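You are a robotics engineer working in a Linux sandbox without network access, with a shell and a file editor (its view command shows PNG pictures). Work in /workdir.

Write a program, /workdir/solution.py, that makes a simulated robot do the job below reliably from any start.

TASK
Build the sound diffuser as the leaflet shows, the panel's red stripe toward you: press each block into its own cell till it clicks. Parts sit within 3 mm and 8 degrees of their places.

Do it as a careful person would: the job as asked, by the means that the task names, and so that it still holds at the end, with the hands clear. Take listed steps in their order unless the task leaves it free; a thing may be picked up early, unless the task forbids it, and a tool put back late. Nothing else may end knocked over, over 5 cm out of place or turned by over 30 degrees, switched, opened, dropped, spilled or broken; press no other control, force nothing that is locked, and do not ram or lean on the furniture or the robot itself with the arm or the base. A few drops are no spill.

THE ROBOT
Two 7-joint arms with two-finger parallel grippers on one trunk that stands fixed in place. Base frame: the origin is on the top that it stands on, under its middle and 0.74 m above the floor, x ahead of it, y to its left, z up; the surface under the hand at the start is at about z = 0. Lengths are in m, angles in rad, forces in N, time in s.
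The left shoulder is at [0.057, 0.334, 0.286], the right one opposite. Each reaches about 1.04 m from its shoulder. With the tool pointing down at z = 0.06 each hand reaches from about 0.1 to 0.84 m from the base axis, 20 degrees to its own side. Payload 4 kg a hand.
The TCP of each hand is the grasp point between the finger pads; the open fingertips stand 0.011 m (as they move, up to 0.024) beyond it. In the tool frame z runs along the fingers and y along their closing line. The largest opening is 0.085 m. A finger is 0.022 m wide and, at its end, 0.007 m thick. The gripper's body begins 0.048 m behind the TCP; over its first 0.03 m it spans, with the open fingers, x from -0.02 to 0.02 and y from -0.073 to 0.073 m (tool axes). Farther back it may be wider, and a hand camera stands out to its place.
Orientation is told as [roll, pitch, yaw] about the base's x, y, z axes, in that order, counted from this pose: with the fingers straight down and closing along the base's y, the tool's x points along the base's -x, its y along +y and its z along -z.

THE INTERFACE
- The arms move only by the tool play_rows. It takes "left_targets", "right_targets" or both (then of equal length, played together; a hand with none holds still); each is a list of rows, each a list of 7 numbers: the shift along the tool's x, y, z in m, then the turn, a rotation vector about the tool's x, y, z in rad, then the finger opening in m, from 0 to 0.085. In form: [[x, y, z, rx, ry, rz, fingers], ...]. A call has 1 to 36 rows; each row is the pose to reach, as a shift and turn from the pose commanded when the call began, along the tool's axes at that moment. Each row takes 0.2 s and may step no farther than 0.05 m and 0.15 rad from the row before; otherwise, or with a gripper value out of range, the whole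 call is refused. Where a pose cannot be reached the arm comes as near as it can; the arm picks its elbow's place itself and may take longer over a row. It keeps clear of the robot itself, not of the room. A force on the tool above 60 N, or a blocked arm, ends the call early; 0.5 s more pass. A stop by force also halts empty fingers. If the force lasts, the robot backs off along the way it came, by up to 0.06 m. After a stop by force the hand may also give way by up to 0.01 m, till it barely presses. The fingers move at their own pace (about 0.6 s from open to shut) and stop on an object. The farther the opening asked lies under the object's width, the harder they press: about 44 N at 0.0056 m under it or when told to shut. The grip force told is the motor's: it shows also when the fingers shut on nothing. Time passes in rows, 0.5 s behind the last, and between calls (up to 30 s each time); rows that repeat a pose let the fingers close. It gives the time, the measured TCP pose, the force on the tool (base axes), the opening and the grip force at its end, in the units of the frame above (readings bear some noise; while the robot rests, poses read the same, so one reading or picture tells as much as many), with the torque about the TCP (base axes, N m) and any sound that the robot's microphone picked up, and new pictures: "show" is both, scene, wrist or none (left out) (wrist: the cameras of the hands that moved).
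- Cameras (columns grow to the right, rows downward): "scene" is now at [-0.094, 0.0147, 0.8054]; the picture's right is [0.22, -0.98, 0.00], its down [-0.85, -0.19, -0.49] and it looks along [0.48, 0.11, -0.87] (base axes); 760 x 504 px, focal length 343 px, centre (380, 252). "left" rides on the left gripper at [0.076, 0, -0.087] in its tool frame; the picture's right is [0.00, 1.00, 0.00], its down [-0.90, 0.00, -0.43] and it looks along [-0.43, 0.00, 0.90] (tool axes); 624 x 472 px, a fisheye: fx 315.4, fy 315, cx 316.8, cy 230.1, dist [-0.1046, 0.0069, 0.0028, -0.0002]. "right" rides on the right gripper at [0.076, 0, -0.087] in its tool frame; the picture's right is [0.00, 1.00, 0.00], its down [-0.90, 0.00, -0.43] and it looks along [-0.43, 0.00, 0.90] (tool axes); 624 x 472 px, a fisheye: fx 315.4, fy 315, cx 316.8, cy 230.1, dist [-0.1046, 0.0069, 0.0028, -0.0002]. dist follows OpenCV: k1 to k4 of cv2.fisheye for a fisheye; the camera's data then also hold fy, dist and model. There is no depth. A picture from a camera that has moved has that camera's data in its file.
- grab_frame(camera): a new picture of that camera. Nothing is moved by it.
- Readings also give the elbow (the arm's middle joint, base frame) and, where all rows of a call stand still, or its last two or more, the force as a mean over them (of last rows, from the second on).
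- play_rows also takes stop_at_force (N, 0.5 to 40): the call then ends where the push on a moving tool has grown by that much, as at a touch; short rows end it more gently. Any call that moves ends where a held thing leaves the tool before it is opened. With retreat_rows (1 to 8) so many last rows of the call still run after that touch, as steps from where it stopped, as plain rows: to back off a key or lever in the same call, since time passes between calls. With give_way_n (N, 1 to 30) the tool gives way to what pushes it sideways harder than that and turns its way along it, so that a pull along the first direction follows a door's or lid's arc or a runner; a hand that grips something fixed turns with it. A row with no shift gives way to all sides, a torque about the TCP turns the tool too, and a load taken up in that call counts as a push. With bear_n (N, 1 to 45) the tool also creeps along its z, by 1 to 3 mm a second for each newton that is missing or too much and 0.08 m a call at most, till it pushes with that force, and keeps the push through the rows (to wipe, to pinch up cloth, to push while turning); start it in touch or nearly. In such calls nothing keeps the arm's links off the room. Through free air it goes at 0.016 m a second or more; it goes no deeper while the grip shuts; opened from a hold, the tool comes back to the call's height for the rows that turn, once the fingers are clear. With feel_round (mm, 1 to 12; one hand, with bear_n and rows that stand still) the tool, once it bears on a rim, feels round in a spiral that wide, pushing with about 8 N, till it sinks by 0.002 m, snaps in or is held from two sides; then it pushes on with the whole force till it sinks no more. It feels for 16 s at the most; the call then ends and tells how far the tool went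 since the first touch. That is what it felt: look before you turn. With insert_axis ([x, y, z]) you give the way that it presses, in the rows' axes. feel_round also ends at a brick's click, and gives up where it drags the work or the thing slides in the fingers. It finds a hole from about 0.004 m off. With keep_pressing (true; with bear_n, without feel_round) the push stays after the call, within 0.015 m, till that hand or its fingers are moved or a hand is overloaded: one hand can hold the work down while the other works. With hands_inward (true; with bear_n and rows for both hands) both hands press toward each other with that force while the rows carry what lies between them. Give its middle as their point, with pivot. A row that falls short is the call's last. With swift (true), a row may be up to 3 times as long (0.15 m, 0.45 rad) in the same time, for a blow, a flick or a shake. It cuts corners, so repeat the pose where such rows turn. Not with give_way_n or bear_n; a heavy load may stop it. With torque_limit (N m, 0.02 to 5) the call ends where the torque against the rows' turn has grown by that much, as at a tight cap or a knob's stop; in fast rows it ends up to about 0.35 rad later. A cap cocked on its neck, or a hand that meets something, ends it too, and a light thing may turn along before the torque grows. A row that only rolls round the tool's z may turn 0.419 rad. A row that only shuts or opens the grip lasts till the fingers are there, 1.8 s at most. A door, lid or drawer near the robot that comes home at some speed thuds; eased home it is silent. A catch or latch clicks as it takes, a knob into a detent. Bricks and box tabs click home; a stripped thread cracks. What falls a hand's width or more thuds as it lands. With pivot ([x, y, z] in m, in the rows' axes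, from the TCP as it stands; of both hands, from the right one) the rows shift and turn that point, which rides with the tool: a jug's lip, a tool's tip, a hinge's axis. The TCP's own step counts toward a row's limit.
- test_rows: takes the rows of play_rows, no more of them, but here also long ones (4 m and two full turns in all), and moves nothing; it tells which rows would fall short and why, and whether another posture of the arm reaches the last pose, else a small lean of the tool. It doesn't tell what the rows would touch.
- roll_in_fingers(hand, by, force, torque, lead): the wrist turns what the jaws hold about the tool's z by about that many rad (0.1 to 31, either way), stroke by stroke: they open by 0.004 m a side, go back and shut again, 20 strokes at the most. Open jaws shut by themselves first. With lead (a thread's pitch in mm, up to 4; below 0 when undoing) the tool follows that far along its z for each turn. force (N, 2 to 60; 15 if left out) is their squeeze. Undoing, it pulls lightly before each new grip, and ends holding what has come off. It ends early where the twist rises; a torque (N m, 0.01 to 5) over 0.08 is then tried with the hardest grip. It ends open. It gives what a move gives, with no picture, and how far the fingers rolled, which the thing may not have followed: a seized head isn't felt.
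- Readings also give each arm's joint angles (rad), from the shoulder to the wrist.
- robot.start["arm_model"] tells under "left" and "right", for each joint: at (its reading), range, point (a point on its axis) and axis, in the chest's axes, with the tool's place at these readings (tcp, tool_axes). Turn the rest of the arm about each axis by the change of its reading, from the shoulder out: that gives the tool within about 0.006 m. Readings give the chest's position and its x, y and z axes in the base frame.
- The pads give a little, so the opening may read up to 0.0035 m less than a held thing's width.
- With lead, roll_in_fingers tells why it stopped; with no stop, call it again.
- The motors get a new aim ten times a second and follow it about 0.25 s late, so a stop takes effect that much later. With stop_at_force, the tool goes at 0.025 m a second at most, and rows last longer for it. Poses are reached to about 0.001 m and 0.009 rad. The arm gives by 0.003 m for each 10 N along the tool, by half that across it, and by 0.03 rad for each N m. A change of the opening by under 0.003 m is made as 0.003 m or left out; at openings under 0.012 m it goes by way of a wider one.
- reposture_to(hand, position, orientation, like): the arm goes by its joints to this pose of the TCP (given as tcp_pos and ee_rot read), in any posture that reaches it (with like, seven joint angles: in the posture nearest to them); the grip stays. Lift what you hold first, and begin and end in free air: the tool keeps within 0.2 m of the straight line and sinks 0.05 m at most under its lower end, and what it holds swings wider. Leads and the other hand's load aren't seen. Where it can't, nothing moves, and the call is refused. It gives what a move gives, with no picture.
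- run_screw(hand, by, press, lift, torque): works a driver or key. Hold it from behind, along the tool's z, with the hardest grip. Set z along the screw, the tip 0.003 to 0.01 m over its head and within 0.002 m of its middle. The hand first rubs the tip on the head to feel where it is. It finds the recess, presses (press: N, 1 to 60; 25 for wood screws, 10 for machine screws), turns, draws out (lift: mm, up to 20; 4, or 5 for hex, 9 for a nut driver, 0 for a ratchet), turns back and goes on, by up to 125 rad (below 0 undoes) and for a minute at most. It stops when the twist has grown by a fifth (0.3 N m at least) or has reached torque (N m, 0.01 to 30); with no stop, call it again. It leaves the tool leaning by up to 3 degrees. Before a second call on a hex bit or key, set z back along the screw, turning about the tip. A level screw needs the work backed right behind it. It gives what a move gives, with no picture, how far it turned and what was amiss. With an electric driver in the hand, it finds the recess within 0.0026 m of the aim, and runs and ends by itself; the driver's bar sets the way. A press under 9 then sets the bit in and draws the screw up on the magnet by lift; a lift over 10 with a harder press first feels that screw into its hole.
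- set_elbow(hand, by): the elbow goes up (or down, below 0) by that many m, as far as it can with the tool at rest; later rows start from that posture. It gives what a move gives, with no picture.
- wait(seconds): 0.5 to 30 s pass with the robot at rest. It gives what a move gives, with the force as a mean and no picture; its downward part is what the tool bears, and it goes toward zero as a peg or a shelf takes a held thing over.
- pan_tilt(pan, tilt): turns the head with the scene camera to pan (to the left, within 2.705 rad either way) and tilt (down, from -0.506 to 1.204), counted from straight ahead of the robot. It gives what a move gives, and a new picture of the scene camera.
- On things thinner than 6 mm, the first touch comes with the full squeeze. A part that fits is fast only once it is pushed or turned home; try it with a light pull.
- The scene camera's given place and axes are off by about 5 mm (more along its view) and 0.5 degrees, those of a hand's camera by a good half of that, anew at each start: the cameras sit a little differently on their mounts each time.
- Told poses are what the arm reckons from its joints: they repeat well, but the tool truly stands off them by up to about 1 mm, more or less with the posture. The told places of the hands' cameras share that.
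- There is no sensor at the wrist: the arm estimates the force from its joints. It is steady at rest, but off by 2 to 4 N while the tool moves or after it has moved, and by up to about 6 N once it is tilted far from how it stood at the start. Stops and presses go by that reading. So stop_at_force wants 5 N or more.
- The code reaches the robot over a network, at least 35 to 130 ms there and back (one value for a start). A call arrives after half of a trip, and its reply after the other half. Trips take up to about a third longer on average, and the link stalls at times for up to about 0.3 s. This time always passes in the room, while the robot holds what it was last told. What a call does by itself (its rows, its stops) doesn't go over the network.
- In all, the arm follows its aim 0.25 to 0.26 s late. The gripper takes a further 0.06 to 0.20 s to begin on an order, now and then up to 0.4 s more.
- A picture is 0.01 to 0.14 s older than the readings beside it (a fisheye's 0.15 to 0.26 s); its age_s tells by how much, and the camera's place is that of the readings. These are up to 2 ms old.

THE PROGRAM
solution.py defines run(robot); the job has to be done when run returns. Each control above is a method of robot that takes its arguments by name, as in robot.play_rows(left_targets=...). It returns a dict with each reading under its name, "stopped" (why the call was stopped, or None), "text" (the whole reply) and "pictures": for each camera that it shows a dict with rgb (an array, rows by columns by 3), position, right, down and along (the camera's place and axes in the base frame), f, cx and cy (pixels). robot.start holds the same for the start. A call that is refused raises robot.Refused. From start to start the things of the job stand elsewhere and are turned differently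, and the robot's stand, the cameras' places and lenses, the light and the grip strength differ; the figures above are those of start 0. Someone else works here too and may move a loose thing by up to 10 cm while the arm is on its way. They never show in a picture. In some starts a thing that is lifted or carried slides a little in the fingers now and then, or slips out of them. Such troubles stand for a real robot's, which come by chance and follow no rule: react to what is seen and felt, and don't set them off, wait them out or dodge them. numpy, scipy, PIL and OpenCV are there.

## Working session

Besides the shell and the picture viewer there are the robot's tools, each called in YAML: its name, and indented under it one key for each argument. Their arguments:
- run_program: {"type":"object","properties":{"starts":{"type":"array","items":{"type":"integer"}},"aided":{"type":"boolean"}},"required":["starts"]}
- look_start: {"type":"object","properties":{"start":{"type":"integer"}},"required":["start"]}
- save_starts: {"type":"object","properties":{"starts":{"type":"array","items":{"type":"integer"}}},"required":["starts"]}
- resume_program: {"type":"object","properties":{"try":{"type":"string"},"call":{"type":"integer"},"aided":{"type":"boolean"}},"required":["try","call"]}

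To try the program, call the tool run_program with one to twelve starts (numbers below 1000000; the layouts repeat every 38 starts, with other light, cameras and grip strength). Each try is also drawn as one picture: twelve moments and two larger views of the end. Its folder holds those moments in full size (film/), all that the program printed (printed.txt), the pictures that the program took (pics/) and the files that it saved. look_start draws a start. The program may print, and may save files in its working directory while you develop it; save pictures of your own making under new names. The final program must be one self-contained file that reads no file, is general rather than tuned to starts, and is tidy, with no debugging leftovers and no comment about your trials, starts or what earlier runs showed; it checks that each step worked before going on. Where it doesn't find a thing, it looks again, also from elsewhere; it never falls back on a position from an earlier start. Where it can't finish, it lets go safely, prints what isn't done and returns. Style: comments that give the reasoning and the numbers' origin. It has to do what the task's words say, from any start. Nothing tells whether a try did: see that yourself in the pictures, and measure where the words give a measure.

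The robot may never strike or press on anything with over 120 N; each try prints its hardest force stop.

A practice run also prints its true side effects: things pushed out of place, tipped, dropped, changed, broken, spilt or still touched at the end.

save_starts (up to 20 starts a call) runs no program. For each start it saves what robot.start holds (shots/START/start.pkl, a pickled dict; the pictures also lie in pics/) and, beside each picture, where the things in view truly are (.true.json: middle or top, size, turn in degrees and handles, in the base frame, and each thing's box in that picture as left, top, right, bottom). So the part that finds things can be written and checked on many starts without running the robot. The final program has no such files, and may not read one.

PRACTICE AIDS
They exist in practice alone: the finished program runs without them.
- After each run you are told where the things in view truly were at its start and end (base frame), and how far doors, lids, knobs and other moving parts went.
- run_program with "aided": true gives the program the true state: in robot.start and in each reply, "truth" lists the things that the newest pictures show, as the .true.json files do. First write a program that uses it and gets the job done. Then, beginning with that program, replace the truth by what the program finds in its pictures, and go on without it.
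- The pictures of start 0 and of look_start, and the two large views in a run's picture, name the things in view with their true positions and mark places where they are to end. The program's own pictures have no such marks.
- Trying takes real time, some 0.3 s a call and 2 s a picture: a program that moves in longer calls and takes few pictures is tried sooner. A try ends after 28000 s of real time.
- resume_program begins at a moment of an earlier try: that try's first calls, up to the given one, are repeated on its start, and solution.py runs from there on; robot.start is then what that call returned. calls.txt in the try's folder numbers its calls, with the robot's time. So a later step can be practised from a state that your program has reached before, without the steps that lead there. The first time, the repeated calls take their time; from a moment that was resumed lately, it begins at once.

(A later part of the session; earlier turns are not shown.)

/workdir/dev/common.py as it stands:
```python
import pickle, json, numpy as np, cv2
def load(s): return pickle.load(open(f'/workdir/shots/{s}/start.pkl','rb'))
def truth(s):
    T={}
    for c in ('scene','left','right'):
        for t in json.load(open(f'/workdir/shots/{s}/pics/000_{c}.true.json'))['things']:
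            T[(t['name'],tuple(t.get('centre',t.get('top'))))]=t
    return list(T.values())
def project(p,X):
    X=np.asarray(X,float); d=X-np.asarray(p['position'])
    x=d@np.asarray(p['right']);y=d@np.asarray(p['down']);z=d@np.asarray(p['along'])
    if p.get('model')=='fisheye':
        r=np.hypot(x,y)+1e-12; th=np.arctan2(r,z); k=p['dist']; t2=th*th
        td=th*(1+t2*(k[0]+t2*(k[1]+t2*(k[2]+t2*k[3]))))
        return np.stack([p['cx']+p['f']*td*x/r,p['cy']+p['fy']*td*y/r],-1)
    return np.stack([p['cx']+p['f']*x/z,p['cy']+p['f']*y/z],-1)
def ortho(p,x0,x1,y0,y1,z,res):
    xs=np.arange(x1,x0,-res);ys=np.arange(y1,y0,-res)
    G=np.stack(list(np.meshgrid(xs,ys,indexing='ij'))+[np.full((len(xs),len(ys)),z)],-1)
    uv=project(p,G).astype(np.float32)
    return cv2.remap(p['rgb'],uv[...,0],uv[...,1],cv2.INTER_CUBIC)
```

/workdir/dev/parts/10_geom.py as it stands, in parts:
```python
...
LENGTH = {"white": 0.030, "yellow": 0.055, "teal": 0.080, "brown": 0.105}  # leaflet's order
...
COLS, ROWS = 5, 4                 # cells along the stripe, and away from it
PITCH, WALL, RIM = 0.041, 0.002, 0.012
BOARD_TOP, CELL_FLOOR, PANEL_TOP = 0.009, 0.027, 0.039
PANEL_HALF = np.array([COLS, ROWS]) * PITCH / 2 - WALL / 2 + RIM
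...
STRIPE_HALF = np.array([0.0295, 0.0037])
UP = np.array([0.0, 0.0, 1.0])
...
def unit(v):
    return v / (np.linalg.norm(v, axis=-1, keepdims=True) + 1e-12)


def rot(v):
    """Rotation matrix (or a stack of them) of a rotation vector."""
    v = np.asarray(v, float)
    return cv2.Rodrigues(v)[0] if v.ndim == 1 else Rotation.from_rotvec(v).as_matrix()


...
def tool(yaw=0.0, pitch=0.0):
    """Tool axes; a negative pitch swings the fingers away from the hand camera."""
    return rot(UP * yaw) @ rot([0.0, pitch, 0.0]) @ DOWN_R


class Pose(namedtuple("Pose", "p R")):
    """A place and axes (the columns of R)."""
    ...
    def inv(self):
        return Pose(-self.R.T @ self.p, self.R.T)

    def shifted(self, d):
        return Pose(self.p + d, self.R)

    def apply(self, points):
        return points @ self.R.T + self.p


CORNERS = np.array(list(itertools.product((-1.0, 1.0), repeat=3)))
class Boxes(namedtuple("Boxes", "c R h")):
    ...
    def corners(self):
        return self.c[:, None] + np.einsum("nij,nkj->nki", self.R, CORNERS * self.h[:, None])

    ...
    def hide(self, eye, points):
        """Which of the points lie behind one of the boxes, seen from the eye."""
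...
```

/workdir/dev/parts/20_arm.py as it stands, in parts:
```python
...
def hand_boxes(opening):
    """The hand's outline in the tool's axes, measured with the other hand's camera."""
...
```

View /workdir/dev/v.jpg

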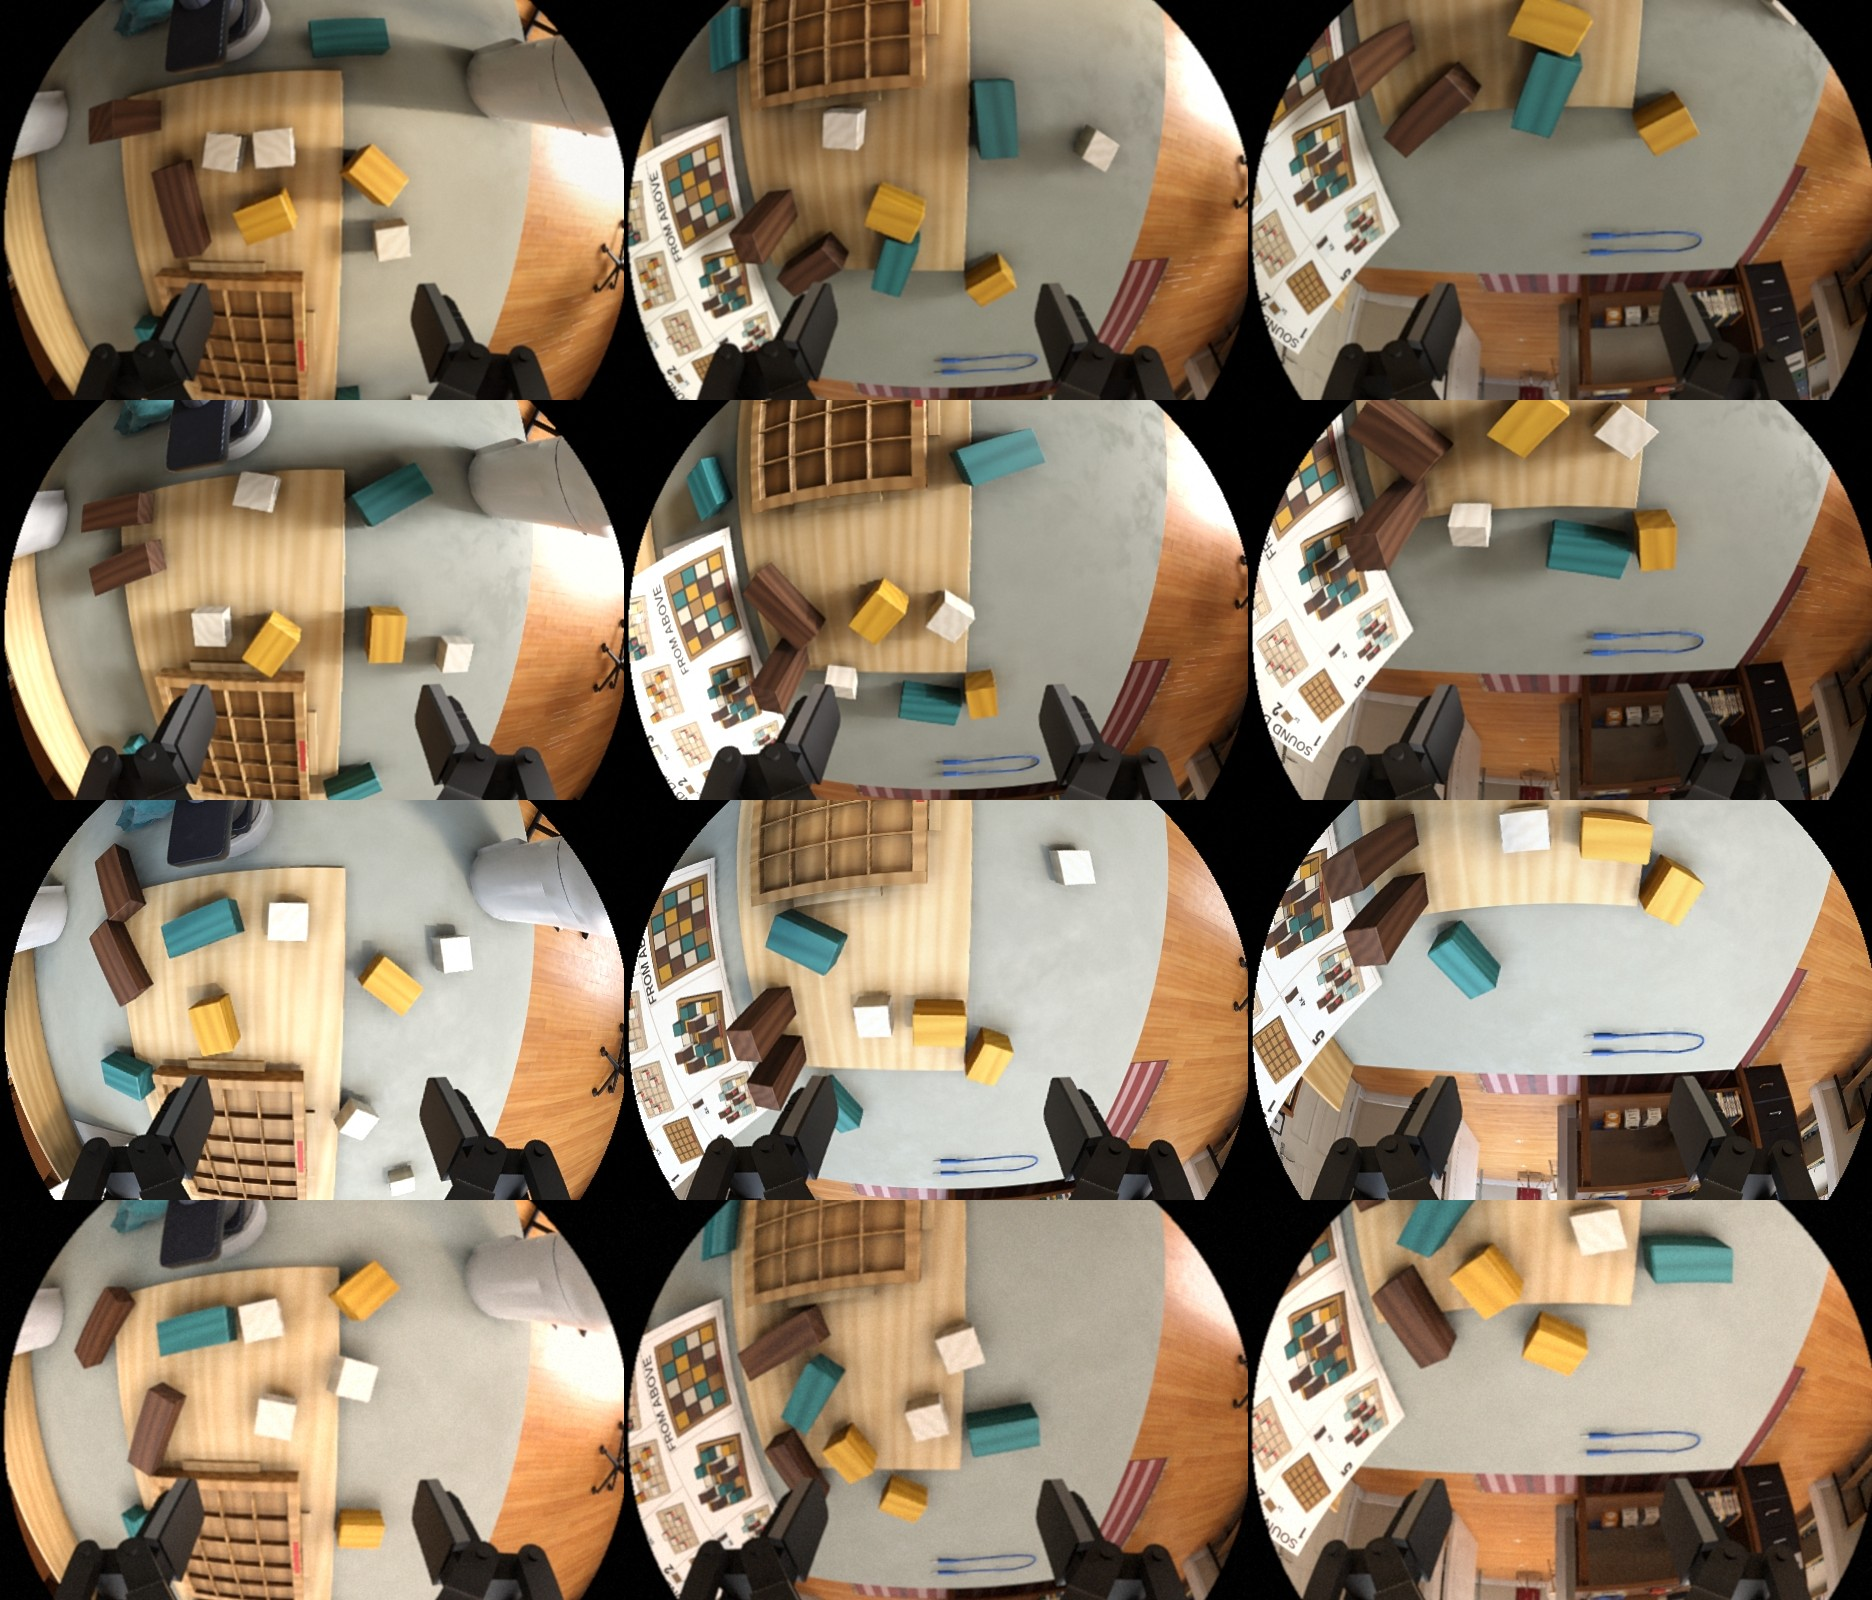

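```bash
cd /workdir/dev; cat > col.py <<'E'
from common import *
rng=np.random.default_rng(0)
data=[]
for s in range(38):
    d=load(s)
    for c in('left','right'): data.append((d['pictures'][c],truth(s)))
for s in (3,6,7,10,30,31):
    for c,p,r,_,_ in pickle.load(open(f'/workdir/runs/009_start{s}/views.pkl','rb'))[1:8]: data.append((p,truth(s)))
S={k:[] for k in('white','yellow','teal','brown','table','board','panel')}
def samp(p,im,X):
    uv=project(p,X); ok=(uv[:,1]>3)&(uv[:,1]<270)&(np.hypot(uv[:,0]-316,uv[:,1]-230)<290)
    uv=uv[ok].astype(int); return im[uv[:,1],uv[:,0]]
refs=[]
for p,T in data:
    im=np.log(cv2.GaussianBlur(p['rgb'].astype(np.float32),(0,0),0.8)+4)
    C=np.array([t['centre'] for t in T]+[[0.735,-0.1,0.06]])
    def free(X):
        e=np.array(p['position']); d=X-e; d/=np.linalg.norm(d,axis=1)[:,None]
        return X[np.linalg.norm(np.cross(C[None]-e,d[:,None]),axis=2).min(1)>0.06]
    X=np.c_[rng.uniform(0.1,0.9,1500),rng.uniform(-0.17,0.28,1500),np.zeros(1500)]
    tb=samp(p,im,free(X[(abs(X[:,1]+0.01)>0.15)|(X[:,0]>0.78)]))
    bd=samp(p,im,free(X[(abs(X[:,1]+0.01)<0.12)&(X[:,0]<0.7)&(abs(X[:,0]-0.42)>0.15)]+[0,0,.009]))
    if len(tb)<20: continue
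    ref=np.median(tb,0); refs.append(ref)
    S['table']+=list(tb[:40]-ref);S['board']+=list(bd[:40]-ref)
    S['panel']+=list(samp(p,im,X[(abs(X[:,1]+0.01)<0.08)&(abs(X[:,0]-0.42)<0.1)]+[0,0,.039])[:40]-ref)
    for t in T:
        S[t['name'].split()[0]]+=list(samp(p,im,t['centre']+rng.uniform(-.011,.011,(8,3)))-ref)
refs=np.array(refs); print('ref',np.percentile(refs[:,0]-refs[:,1],[0,50,100]),np.percentile(refs[:,2]-refs[:,1],[0,50,100]),np.exp(np.percentile(refs[:,1],[0,50,100])))
col=dict(white=(255,255,255),yellow=(0,255,255),teal=(255,255,0),brown=(0,0,255),table=(0,255,0),board=(255,0,255),panel=(255,100,0))
A=np.zeros((700,700,3),np.uint8);B=A.copy()
for k in list(S)[::-1]:
    v=np.array(S[k]);u=v[:,0]-v[:,1];w=v[:,2]-v[:,1];l=v[:,1]
    print(k,len(v),*[np.round(np.percentile(a,[2,25,50,75,98]),2) for a in(u,w,l)])
    for a,b,c in zip(u,w,l):
        if k!='teal': cv2.circle(A,(int(150+a*600),int(150-b*350)),0,col[k]); cv2.circle(B,(int(150-b*350),int(150-c*250)),0,col[k])
cv2.imwrite('v.png',np.hstack([A,B]))
E
python3 col.py
```

```text
ref [-0.05943489  0.01323605  0.07740021] [-0.17353535 -0.0902276  -0.02068329] [ 85.11595891 185.64458971 242.68795113]
panel 4117 [0.21 0.26 0.3  0.36 0.48] [-0.68 -0.47 -0.39 -0.32 -0.23] [-1.5  -0.86 -0.61 -0.42 -0.16]
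board 2855 [0.03 0.12 0.15 0.17 0.24] [-0.36 -0.26 -0.22 -0.18 -0.13] [-0.58 -0.14 -0.03  0.05  0.2 ]
table 4549 [-0.02 -0.   -0.    0.    0.05] [-0.09 -0.01  0.    0.01  0.03] [-0.6  -0.04 -0.    0.02  0.1 ]
brown 548 [0.23 0.34 0.39 0.43 0.52] [-0.39 -0.26 -0.22 -0.16 -0.06] [-1.76 -1.26 -1.07 -0.86 -0.42]
teal 1427 [-0.83 -0.7  -0.62 -0.5  -0.31] [-0.17  0.05  0.07  0.08  0.12] [-1.28 -0.51 -0.36 -0.25 -0.02]
yellow 1089 [0.11 0.23 0.26 0.29 0.48] [-1.34 -0.96 -0.82 -0.68 -0.32] [-0.96 -0.17 -0.08 -0.01  0.41]
white 1684 [-0.04  0.01  0.03  0.05  0.2 ] [-0.27 -0.02  0.01  0.03  0.1 ] [-0.63  0.06  0.18  0.26  0.47]
```

View /workdir/dev/v.png

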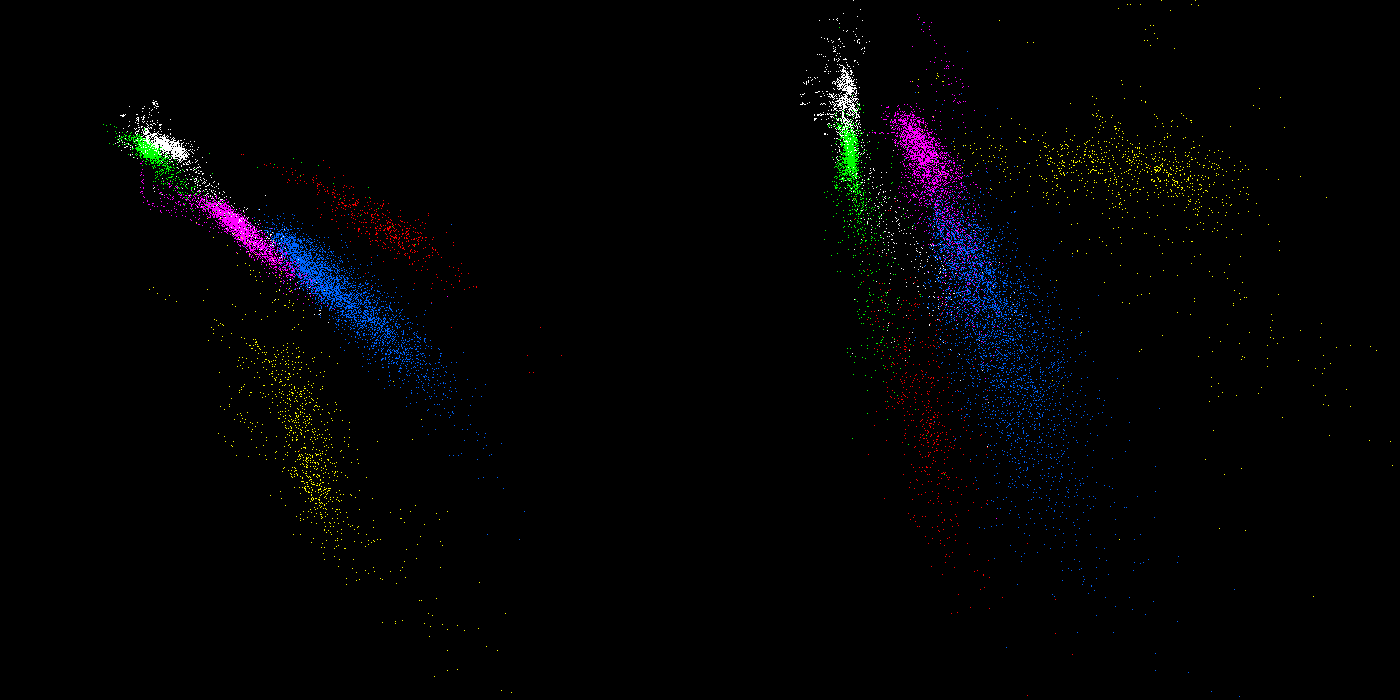

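```bash
cd /workdir; cat > dev/parts/30_view.py <<'E'
# ---------------------------------------------------------------- pictures
def ramp(x, zero, one):
    """Evidence from -1 to 1 that is 0 at x = zero and 1 at x = one."""
    return np.clip((x - zero) / (one - zero), -1, 1)


def lookup(image, uv):
    """The image's values at pixel places of any shape; 0 outside it."""
    flat = uv.reshape(-1, 2).astype(np.float32)
    padded = np.vstack([flat, np.zeros((-len(flat) % 256, 2), np.float32)]).reshape(-1, 256, 2)
    out = cv2.remap(image, padded, None, cv2.INTER_LINEAR)
    return out.reshape((-1,) + image.shape[2:])[:len(flat)].reshape(uv.shape[:-1] + image.shape[2:])


def fill_hull(mask, uv, value):
    hull = cv2.convexHull(np.clip(uv.reshape(-1, 2), -2000, 2000).astype(np.float32))
    cv2.fillConvexPoly(mask, np.round(hull * 4).astype(np.int32), value, shift=2)


def grid(xs, ys, z):
    x, y = np.meshgrid(xs, ys)
    return np.stack([x, y, np.full_like(x, z)], -1)


# A box's edges as pairs of corners, its faces as corners (-x, +x, -y, +y, -z, +z), and
# the two faces at each edge.
EDGES = np.array([(a, b) for a in range(8) for b in range(a) if np.abs(CORNERS[a] - CORNERS[b]).sum() == 2])
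FACES = np.array([np.nonzero(CORNERS[:, k] == s)[0] for k in range(3) for s in (-1, 1)])
EDGE_FACES = np.array([[f for f in range(6) if set(e) <= set(FACES[f])] for e in EDGES])


def edge_points(corners, n):
    """n points along each edge, for corners of shape (..., 8, dimensions)."""
    k = ((np.arange(n) + 0.5) / n)[:, None]
    return corners[..., EDGES[:, 0], None, :] * (1 - k) + corners[..., EDGES[:, 1], None, :] * k


class View:
    """A picture with its camera. Colours are logarithms, so shade only shifts them."""

    def __init__(self, picture, arm=None):
        self.lens = {k: v for k, v in picture.items() if k != "rgb"}
        axes = np.stack([picture[k] for k in ("right", "down", "along")], 1)
        self.told = Pose(np.array(picture["position"], float), Rotation.from_matrix(axes).as_matrix())
        self.log = np.log(cv2.GaussianBlur(picture["rgb"].astype(np.float32), (0, 0), 0.6) + 4)
        self.tool, self.opening = (arm.pose, arm.width) if arm else (None, None)
        self.mount(np.zeros(6))

    def mount(self, error, masks=True):
        """Allow for the camera's mounting error: a shift and a turn in its own axes."""
        self.pose = self.told @ Pose(error[:3], rot(error[3:]))
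        if not masks:
            return
        # free: 1 where the room shows, 0.5 on the pads, 0 on the rest of the hand and off the lens.
        free = np.ones(self.log.shape[:2], np.float32)
        if self.tool is not None:
            outline = self.project(edge_points(hand_boxes(self.opening).at(self.tool).corners(), 8))
            for i in (0, 1, 3, 4, 2, 5, 6):
                fill_hull(free, outline[i], 0.0 if i in (2, 5, 6) else 0.5)
            v, u = np.indices(free.shape)
            free[np.hypot(u - self.lens["cx"], v - self.lens["cy"]) > 300] = 0  # the fisheye's black rim
        self.free = cv2.erode(free, np.ones((5, 5), np.uint8))
        # Bench, board and panel are all equally rosy, so their median takes out the colour cast.
        log, free = self.at(grid(np.arange(0.1, 0.9, 0.01), np.arange(-0.17, 0.3, 0.01), 0.0))
        rosy = self.rosy(log[free > 0.9], 0.0)
        self.cast = float(np.median(rosy)) if len(rosy) > 20 else -0.05

    def project(self, points):
        d = (points - self.pose.p) @ self.pose.R
        lens = self.lens
        if lens.get("model") == "fisheye":
            r = np.hypot(d[..., 0], d[..., 1]) + 1e-12
            theta = np.minimum(np.arctan2(r, d[..., 2]), 1.7)
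            scale = theta * np.polyval(np.r_[np.array(lens["dist"])[::-1], 1.0], theta ** 2) / r
        else:
            scale = 1 / np.maximum(d[..., 2], 1e-3)
        return d[..., :2] * scale[..., None] * [lens["f"], lens.get("fy", lens["f"])] + [lens["cx"], lens["cy"]]

    def at(self, points):
        """The colours seen toward these points, and how free the sight is."""
        uv = self.project(points)
        return lookup(self.log, uv), lookup(self.free, uv)

    def rosy(self, log, cast=None):
        """Red and blue against green, weighted so that neither sun nor sky light changes it:
        0 on bench, board and panel, 0.04 on white, 0.22 on brown, -0.35 on yellow blocks."""
        return log[..., 0] - 1.74 * log[..., 1] + 0.74 * log[..., 2] - (self.cast if cast is None else cast)

    def looks(self, colour, log, pixel=None):
        """Evidence (-1 to 1) that these colours belong to a block of that colour. The limits lie
        midway between the measured colours. White is hardly rosier than the bench, so in an
        image (with pixel m per pixel) it also counts where it is brighter than all round it."""
        red, blue, rosy = log[..., 0] - log[..., 1], log[..., 2] - log[..., 1], self.rosy(log)
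        if colour == "teal":
            return ramp(red, -0.17, -0.27)
        if colour == "yellow":
            return np.minimum(ramp(rosy, -0.11, -0.17), ramp(blue, -0.30, -0.40))
        if colour == "brown":
            return np.minimum.reduce([ramp(rosy, 0.11, 0.16), ramp(red, 0.15, 0.23), ramp(red, 0.85, 0.75)])
        pale = np.minimum.reduce([ramp(blue, -0.23, -0.17), ramp(np.abs(rosy - 0.03), 0.12, 0.08)])
        if pixel is None:
            return pale
        light = cv2.GaussianBlur(log[..., 2], (0, 0), 0.001 / pixel)
        bright = cv2.morphologyEx(light, cv2.MORPH_TOPHAT, np.ones((int(0.065 / pixel) | 1,) * 2, np.uint8))
        rosy = cv2.GaussianBlur(rosy, (0, 0), 0.0015 / pixel)
        return np.minimum(pale, (ramp(bright, 0.07, 0.14) + ramp(rosy, 0.018, 0.036)) / 2)


# ---------------------------------------------------------------- the panel
# The panel's own axes: origin on the bench under its middle, y toward the red stripe, z up.
STRIPE_Y = PANEL_HALF[1] - RIM / 2 + 0.0005


def flat_pose(x, y, yaw):
    return Pose(np.array([x, y, 0.0]), rot(UP * yaw))


def flat_numbers(pose):
    return np.array([pose.p[0], pose.p[1], np.arctan2(pose.R[1, 0], pose.R[0, 0])])


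def cell_pose(cell, colour):
    """A seated block's pose in the panel's axes. Rows and columns count as on the leaflet:
    with the stripe toward the reader, from the far left cell."""
    row, col = cell
    return Pose(np.array([((COLS - 1) / 2 - col) * PITCH, (row - (ROWS - 1) / 2) * PITCH,
                          CELL_FLOOR + LENGTH[colour] / 2]), np.eye(3))


def find_panel(view, near=None):
    """The panel's rough pose, by matching its dark wood and red stripe against a view from
    above: all over the bench and any way round, or finely near a given pose. None if unseen."""
    if near is None:
        pixel, middle, half, yaws = 0.004, np.array([0.45, 0.0]), 0.42, np.arange(0, 2 * np.pi, 0.05)
    else:
        pixel, middle, half, yaws = 0.001, near.p[:2], 0.17, flat_numbers(near)[2] + np.arange(-0.08, 0.081, 0.01)
    steps = np.arange(-half, half, pixel)
    log, free = view.at(grid(middle[0] + steps, middle[1] + steps, PANEL_TOP))
    red, rosy, seen = log[..., 0] - log[..., 1], view.rosy(log), free > 0.9
    wood = np.minimum(ramp(red, 0.23, 0.29), ramp(np.abs(rosy), 0.12, 0.08))
    light = log[..., 1] - cv2.GaussianBlur(log[..., 1], (0, 0), 0.003 / pixel)
    image = np.dstack([wood, np.clip(ramp(rosy, 0.15, 0.4), 0, 1), ramp(light, 0.0, 0.1)]) * seen[..., None]
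    steps_in = np.arange(-0.148, 0.148, pixel)
    best = (0.0, None)
    for yaw in yaws:
        xy = (grid(steps_in, steps_in, 0.0) @ rot(UP * yaw))[..., :2]
        out = (np.abs(xy) - PANEL_HALF).max(-1)
        stripe = (np.abs(xy - [0, STRIPE_Y]) < STRIPE_HALF).all(-1)
        off_wall = np.abs((xy / PITCH + np.array([COLS, ROWS]) / 2 + 0.5) % 1 - 0.5).min(-1) * PITCH
        mean = lambda mask: mask / max(mask.sum(), 1)
        template = np.dstack([mean(out < 0) - mean((out > 0) & (out < 0.02)), mean(stripe),
                              mean((out < -RIM - 0.003) & (off_wall < WALL / 2)) * (near is not None)])
        _, score, _, at = cv2.minMaxLoc(cv2.matchTemplate(image.astype(np.float32), template.astype(np.float32),
                                                          cv2.TM_CCORR))
        if score > best[0]:
            best = (score, flat_pose(*(middle + steps[list(at)] - steps_in[0]), yaw))
    return best[1] if best[0] > 1.0 else None


def panel_marks():
    """Lines on the panel's top that can be measured: each cell's sides and the stripe's. For
    each its middle, the way across it, its half length and its kind."""
    marks = []
    for axis, (n, m) in enumerate(((COLS, ROWS), (ROWS, COLS))):
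        across, along = np.eye(3)[axis], np.eye(3)[1 - axis]
        for i, j in itertools.product(range(n + 1), range(m)):
            side = (i == n) - (i == 0)
            middle = across * ((i - n / 2) * PITCH - side * WALL / 2) + along * (j - (m - 1) / 2) * PITCH
            marks.append((middle, across * (side or 1), 0.011, "rim" if side else "wall"))
        for side in (-1, 1):
            marks.append((np.array([0, STRIPE_Y, 0]) + across * side * STRIPE_HALF[axis], -side * across,
                          0.6 * STRIPE_HALF[1 - axis], "stripe"))
    middle, across, length, kind = (np.array(f) for f in zip(*marks))
    return middle + UP * PANEL_TOP, across, length, kind


def measure_marks(view, panel, cover=None):
    """Where the marks show in this view: their middles and ways across in the panel's axes,
    and the unit rays (camera's axes) along which they were seen. cover: boxes that may hide them."""
    middle, across, length, kind = panel_marks()
    step, offsets = 0.0002, np.arange(-30, 31)  # 6 mm to either side
    along = np.cross(UP, across)[:, None] * length[:, None, None] * np.linspace(-1, 1, 9)[:, None]
    points = panel.apply((middle[:, None] + along)[:, None] + (across[:, None] * offsets[:, None] * step)[:, :, None])
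    log, free = view.at(points)
    seen = free.min((1, 2)) > 0.9
    if cover is not None and len(cover.c):
        ends = points[:, 10:-10:20, ::4]
        seen &= ~cover.hide(view.pose.p, ends.reshape(-1, 3)).reshape(len(ends), -1).any(1)
    light, rosy = log[..., 1].mean(2), view.rosy(log).mean(2)
    ahead = lambda profile, n: profile[:, 12 + n:len(offsets) - 12 + n]
    # A wall's top is a bright line; the rim is brighter than the cell, the stripe rosier than the rim.
    response = np.where((kind == "wall")[:, None],
                        np.sqrt(np.clip(ahead(light, 0) - ahead(light, -9), 0, None)
                                * np.clip(ahead(light, 0) - ahead(light, 9), 0, None)),
                        np.where((kind == "rim")[:, None], ahead(light, 3) - ahead(light, -3),
                                 ahead(rosy, 3) - ahead(rosy, -3)))
    peak = response.argmax(1)
    seen &= (response.max(1) > 0.05) & (peak > 0) & (peak < response.shape[1] - 1)
    found = panel.apply(middle + across * (offsets[12 + peak] * step)[:, None])
    return middle[seen], across[seen], unit(found[seen] - view.pose.p) @ view.pose.R


def mark_errors(camera, panel, marks):
    """By how many mm the measured marks miss the panel's lines, across them."""
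    middle, across, rays = marks
    eye = panel.inv() @ camera
    rays = rays @ eye.R.T
    hit = eye.p + rays * ((PANEL_TOP - eye.p[2]) / rays[:, 2])[:, None]
    return ((hit - middle) * across).sum(1) * 1000


def fit_panel(view, panel, cover=None, spread=(0.002, 0.002, 0.01)):
    """The panel's pose as this view shows it, starting from one that is good to the spread."""
    start = flat_numbers(panel)
    for _ in range(2):
        marks = measure_marks(view, panel, cover)
        if len(marks[0]) < 4:
            break
        fit = least_squares(lambda x: np.r_[mark_errors(view.pose, flat_pose(*(start + x * spread)), marks), 0.3 * x],
                            np.zeros(3), loss="cauchy", f_scale=0.4)
        panel = flat_pose(*(start + fit.x * spread))
    return panel


def calibrate(views, panel):
    """A hand camera's mounting error and the panel's pose, from views of the panel with the
    wrist turned differently: the error turns with the wrist and the panel does not. Gives both
    and the median miss in mm."""
    spread = np.array([0.003] * 3 + [0.006] * 3 + [0.01, 0.01, 0.05])  # the told errors; a rough panel
    start = np.r_[np.zeros(6), flat_numbers(panel)]
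    seen_at = [find_panel(view, panel) or panel for view in views]
    x = np.zeros(9)
    for _ in range(3):
        marks = [measure_marks(view, fit_panel(view, pose)) for view, pose in zip(views, seen_at)]

        def errors(x):
            e = start + x * spread
            error, pose = Pose(e[:3], rot(e[3:6])), flat_pose(*e[6:])
            return np.concatenate([mark_errors(v.told @ error, pose, m) for v, m in zip(views, marks)] + [0.4 * x])

        x = least_squares(errors, least_squares(errors, x).x, loss="cauchy", f_scale=0.5).x
        e = start + x * spread
        seen_at = [flat_pose(*e[6:])] * len(views)
        for view in views:
            view.mount(e[:6])
    misses = np.abs(errors(x)[:-9])
    return e[:6], seen_at[0], float(np.median(misses)) if len(misses) > 20 * len(views) else np.inf


E
cat > dev/build.sh <<'E'
#!/bin/bash
cd /workdir; cat dev/parts/[0-9]*.py > dev/core.py
E
chmod +x dev/build.sh; dev/build.sh; cat > dev/t_panel.py <<'E'
from core import *
import pickle,time,common
class FA:
    def __init__(s,pose,w): s.pose=Pose(*pose); s.width=w
def loadviews(s,run='009'):
    return [View(p,None if c=='scene' else FA(pose,w)) for c,p,r,pose,w in pickle.load(open(f'/workdir/runs/{run}_start{s}/views.pkl','rb'))]
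if __name__=='__main__':
  np.set_printoptions(precision=2,suppress=True,linewidth=150)
  out=[]
  for s in range(38):
    v=View(common.load(s)['pictures']['scene']); p=find_panel(v); out.append(flat_numbers(p)*[1e3,1e3,57.3] if p else [0,0,999])
  out=np.array(out); print(out.min(0),out.max(0),np.round(out[:,2]))
  for s in (3,6,7,10,30,31):
    V=loadviews(s); t=time.time(); p=find_panel(V[0]); 
    e,pn,miss=calibrate(V[5:8],p)
    print(s,flat_numbers(p)*[1e3,1e3,57.3],flat_numbers(pn)*[1e3,1e3,57.3],e*1e3,'%.2f'%miss,'%.1fs'%(time.time()-t))
    for v in V[2:3]+V[5:8]:
        v.mount(e); q=fit_panel(v,pn); m=measure_marks(v,q); r=mark_errors(v.pose,q,m)
        print('    ',(flat_numbers(q)-flat_numbers(pn))*[1e3,1e3,57.3],len(r),np.percentile(abs(r),[50,90]))
E
cd dev; python3 t_panel.py
```

```text
[402.   -16.   -21.96] [442.    40.     2.87] [  0.  -2.   3.   0.  -2.  -2.  -2.   0.   0.   0.   3.   0.   0.  -2.  -2.   0.  -2.   0. -22.   0.  -2.   0.   0.   0.   0.   0.   0.   0.   0.
   0.  -2.   0.   0.   0.  -2.  -2.   0.   0.]
3 [418.  -4.   0.] [420.25  -7.62   0.1 ] [ 2.07 -3.09  0.18 -4.72  2.92  0.62] 0.29 1.9s
     [ 0.28  1.06 -0.02] 47 [0.4 1.2]
     [ 0.   -0.04 -0.01] 48 [0.2  0.66]
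     [-0.06  0.03  0.04] 49 [0.4  0.84]
     [0.08 0.02 0.04] 52 [0.2 0.8]
6 [418.  -4.   0.] [421.52  -8.4    0.06] [ 1.15 -1.98  2.    1.1  -1.68  0.73] 0.20 1.9s
     [0.02 0.86 0.17] 48 [0.4  0.86]
     [0.04 0.01 0.06] 49 [0.2  0.64]
     [-0.06 -0.09 -0.07] 49 [0.2 0.8]
     [-0.02  0.04  0.04] 51 [0.2 1. ]
7 [414.  -4.   0.] [419.39  -9.01  -0.41] [-0.26  0.48  2.64  6.47 -1.43  2.79] 0.26 2.0s
     [-0.36  1.35  0.12] 48 [0.4  0.86]
     [0.1  0.09 0.05] 52 [0.2  1.38]
     [ 0.06 -0.44 -0.  ] 49 [0.4  0.64]
     [-0.11  0.08 -0.01] 52 [0.2  0.78]
10 [430.   0.   0.] [420.69  -9.91  -0.3 ] [-0.31  0.89  6.5   0.44  1.03 -0.05] 0.23 1.9s
     [-1.34  2.33 -0.06] 49 [0.2 1. ]
     [-0.04 -0.02 -0.01] 52 [0.2 0.8]
     [-0.01 -0.01  0.05] 49 [0.2 0.6]
     [0.01 0.   0.01] 52 [0.2 0.6]
30 [414.    0.   -1.9] [420.85  -9.62  -0.29] [ 4.03 -0.15  7.75 -0.46  1.36  3.37] 0.29 1.9s
     [-0.73  0.94  0.02] 47 [0.4  1.28]
     [0.02 0.19 0.1 ] 51 [0.2 0.8]
     [ 0.25 -0.3  -0.07] 49 [0.4 0.8]
     [-0.18  0.05 -0.03] 52 [0.2  0.58]
31 [414.   0.   0.] [418.99  -9.04  -0.44] [ 1.76  2.03 12.32  1.23  2.76  1.95] 0.24 1.8s
     [-0.54  1.65  0.01] 52 [0.4  0.98]
     [ 0.01  0.16 -0.  ] 51 [0.2 0.6]
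     [ 0.3  -0.31  0.02] 49 [0.2 0.6]
     [-0.21  0.01  0.  ] 52 [0.2  0.58]
```

```bash
cd /workdir/dev; cat > t_f.py <<'E'
from t_panel import *
np.set_printoptions(precision=2,suppress=True,linewidth=150)
for s in (3,6,7,10,30,31):
    V=loadviews(s); p=find_panel(V[0]); e,pn,miss=calibrate(V[5:8],p)
    W=[V[i] for i in(1,2,3,5,6,7)]; M=[]
    for v in W:
        v.mount(e); q=find_panel(v,pn) or pn; M.append(measure_marks(v,fit_panel(v,q)))
    def err(x,mode):
        error=Pose(x[:3]/1e3,rot(x[3:6]/1e3)); pose=flat_pose(*(flat_numbers(pn)+x[6:9]/1e3)); out=[]
        if mode==2: pose=pose.shifted(UP*x[9]/1e3)
        for v,(a,b,r) in zip(W,M):
            if mode==1:
                th=np.arccos(r[:,2])*(1+x[9]/100); r=np.c_[unit(r[:,:2])*np.sin(th)[:,None],np.cos(th)]
            out.append(mark_errors(v.told@error,pose,(a,b,r)))
        return np.r_[np.concatenate(out),x*0.01]
    print(s,[len(m[0]) for m in M],'cam in tool',(V[5].tool.inv()@V[5].told).p*1e3,V[5].lens['f'])
    for mode in(0,1,2):
        f=least_squares(err,np.r_[e*1e3,0,0,0,0],args=(mode,),loss='cauchy',f_scale=.5); print('   ',mode,f.x,'%.1f'%f.cost)
E
python3 t_f.py
```

```text
3 [10, 47, 22, 48, 49, 52] cam in tool [ 75.89   0.55 -87.23] 315.4
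    0 [ 4.38 -1.93  0.49  0.42 -7.37 -0.68  0.06  0.09 -1.05  0.  ] 24.1
    1 [ 3.28 -2.81  5.7  -3.38 -2.98  2.78  0.04  0.09 -3.35  2.24] 22.2
    2 [  4.04   1.85 -15.15  -7.23  -5.42  -5.08  -0.03   0.07   3.11  16.4 ] 21.2
6 [13, 48, 20, 49, 49, 51] cam in tool [ 75.6   -0.24 -87.35] 315.4
    0 [ 2.64 -1.3   2.06  3.93 -8.19 -2.17  0.06  0.03  2.12  0.  ] 23.8
    1 [ 1.75 -1.86  8.9   1.82 -4.45 -1.16  0.03  0.01  1.46  2.92] 21.1
    2 [  2.8    2.17 -13.83  -5.88  -8.69  -5.12   0.02   0.02   3.97  16.86] 19.8
7 [12, 48, 19, 51, 49, 52] cam in tool [ 77.08  -0.31 -87.01] 315.4
    0 [ 1.88 -0.09  2.54  4.36 -9.49 -8.41  0.03  0.11  8.75  0.  ] 25.8
    1 [ 0.65  1.09  8.74  9.77 -4.46 -6.16  0.03  0.09  7.93  2.54] 23.9
    2 [  1.75   5.91 -17.11  -0.49  -8.5  -11.44  -0.12   0.13  11.44  20.96] 21.9
10 [6, 49, 21, 52, 49, 52] cam in tool [ 76.09  -0.86 -87.27] 315.4
    0 [  1.98   0.03   6.53  -3.39  -7.79 -11.79  -0.01   0.1    8.34   0.  ] 22.9
    1 [  3.85   0.98   2.53   1.07 -15.71 -13.43   0.04   0.09   7.84  -1.81] 22.4
    2 [  2.08  -1.24  12.23   0.04  -8.48 -10.25   0.02   0.1    6.84  -5.93] 22.7
30 [8, 47, 21, 51, 49, 52] cam in tool [ 75.79   0.47 -87.3 ] 315.4
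    0 [ 4.53 -0.28  7.82 -0.77 -0.19 -3.8   0.06  0.09  6.88  0.  ] 23.8
    1 [ 3.87 -0.49  9.59 -1.66  2.68 -2.92  0.05  0.09  6.83  0.77] 23.8
    2 [  4.8    5.67 -12.37  -6.34  -0.78  -7.69   0.01   0.11   9.64  21.43] 21.6
31 [9, 52, 19, 51, 49, 52] cam in tool [ 77.41   0.16 -87.38] 315.4
    0 [ 3.69  2.64 12.59  4.14 -5.24 -6.1   0.02  0.08  6.45  0.  ] 23.4
    1 [ 4.56  2.91  9.81  5.26 -8.88 -7.94  0.03  0.08  7.36 -1.21] 23.3
    2 [  3.68   7.89  -9.6   -7.34  -4.13 -11.88  -0.01   0.17  11.28  23.14] 22.1
```

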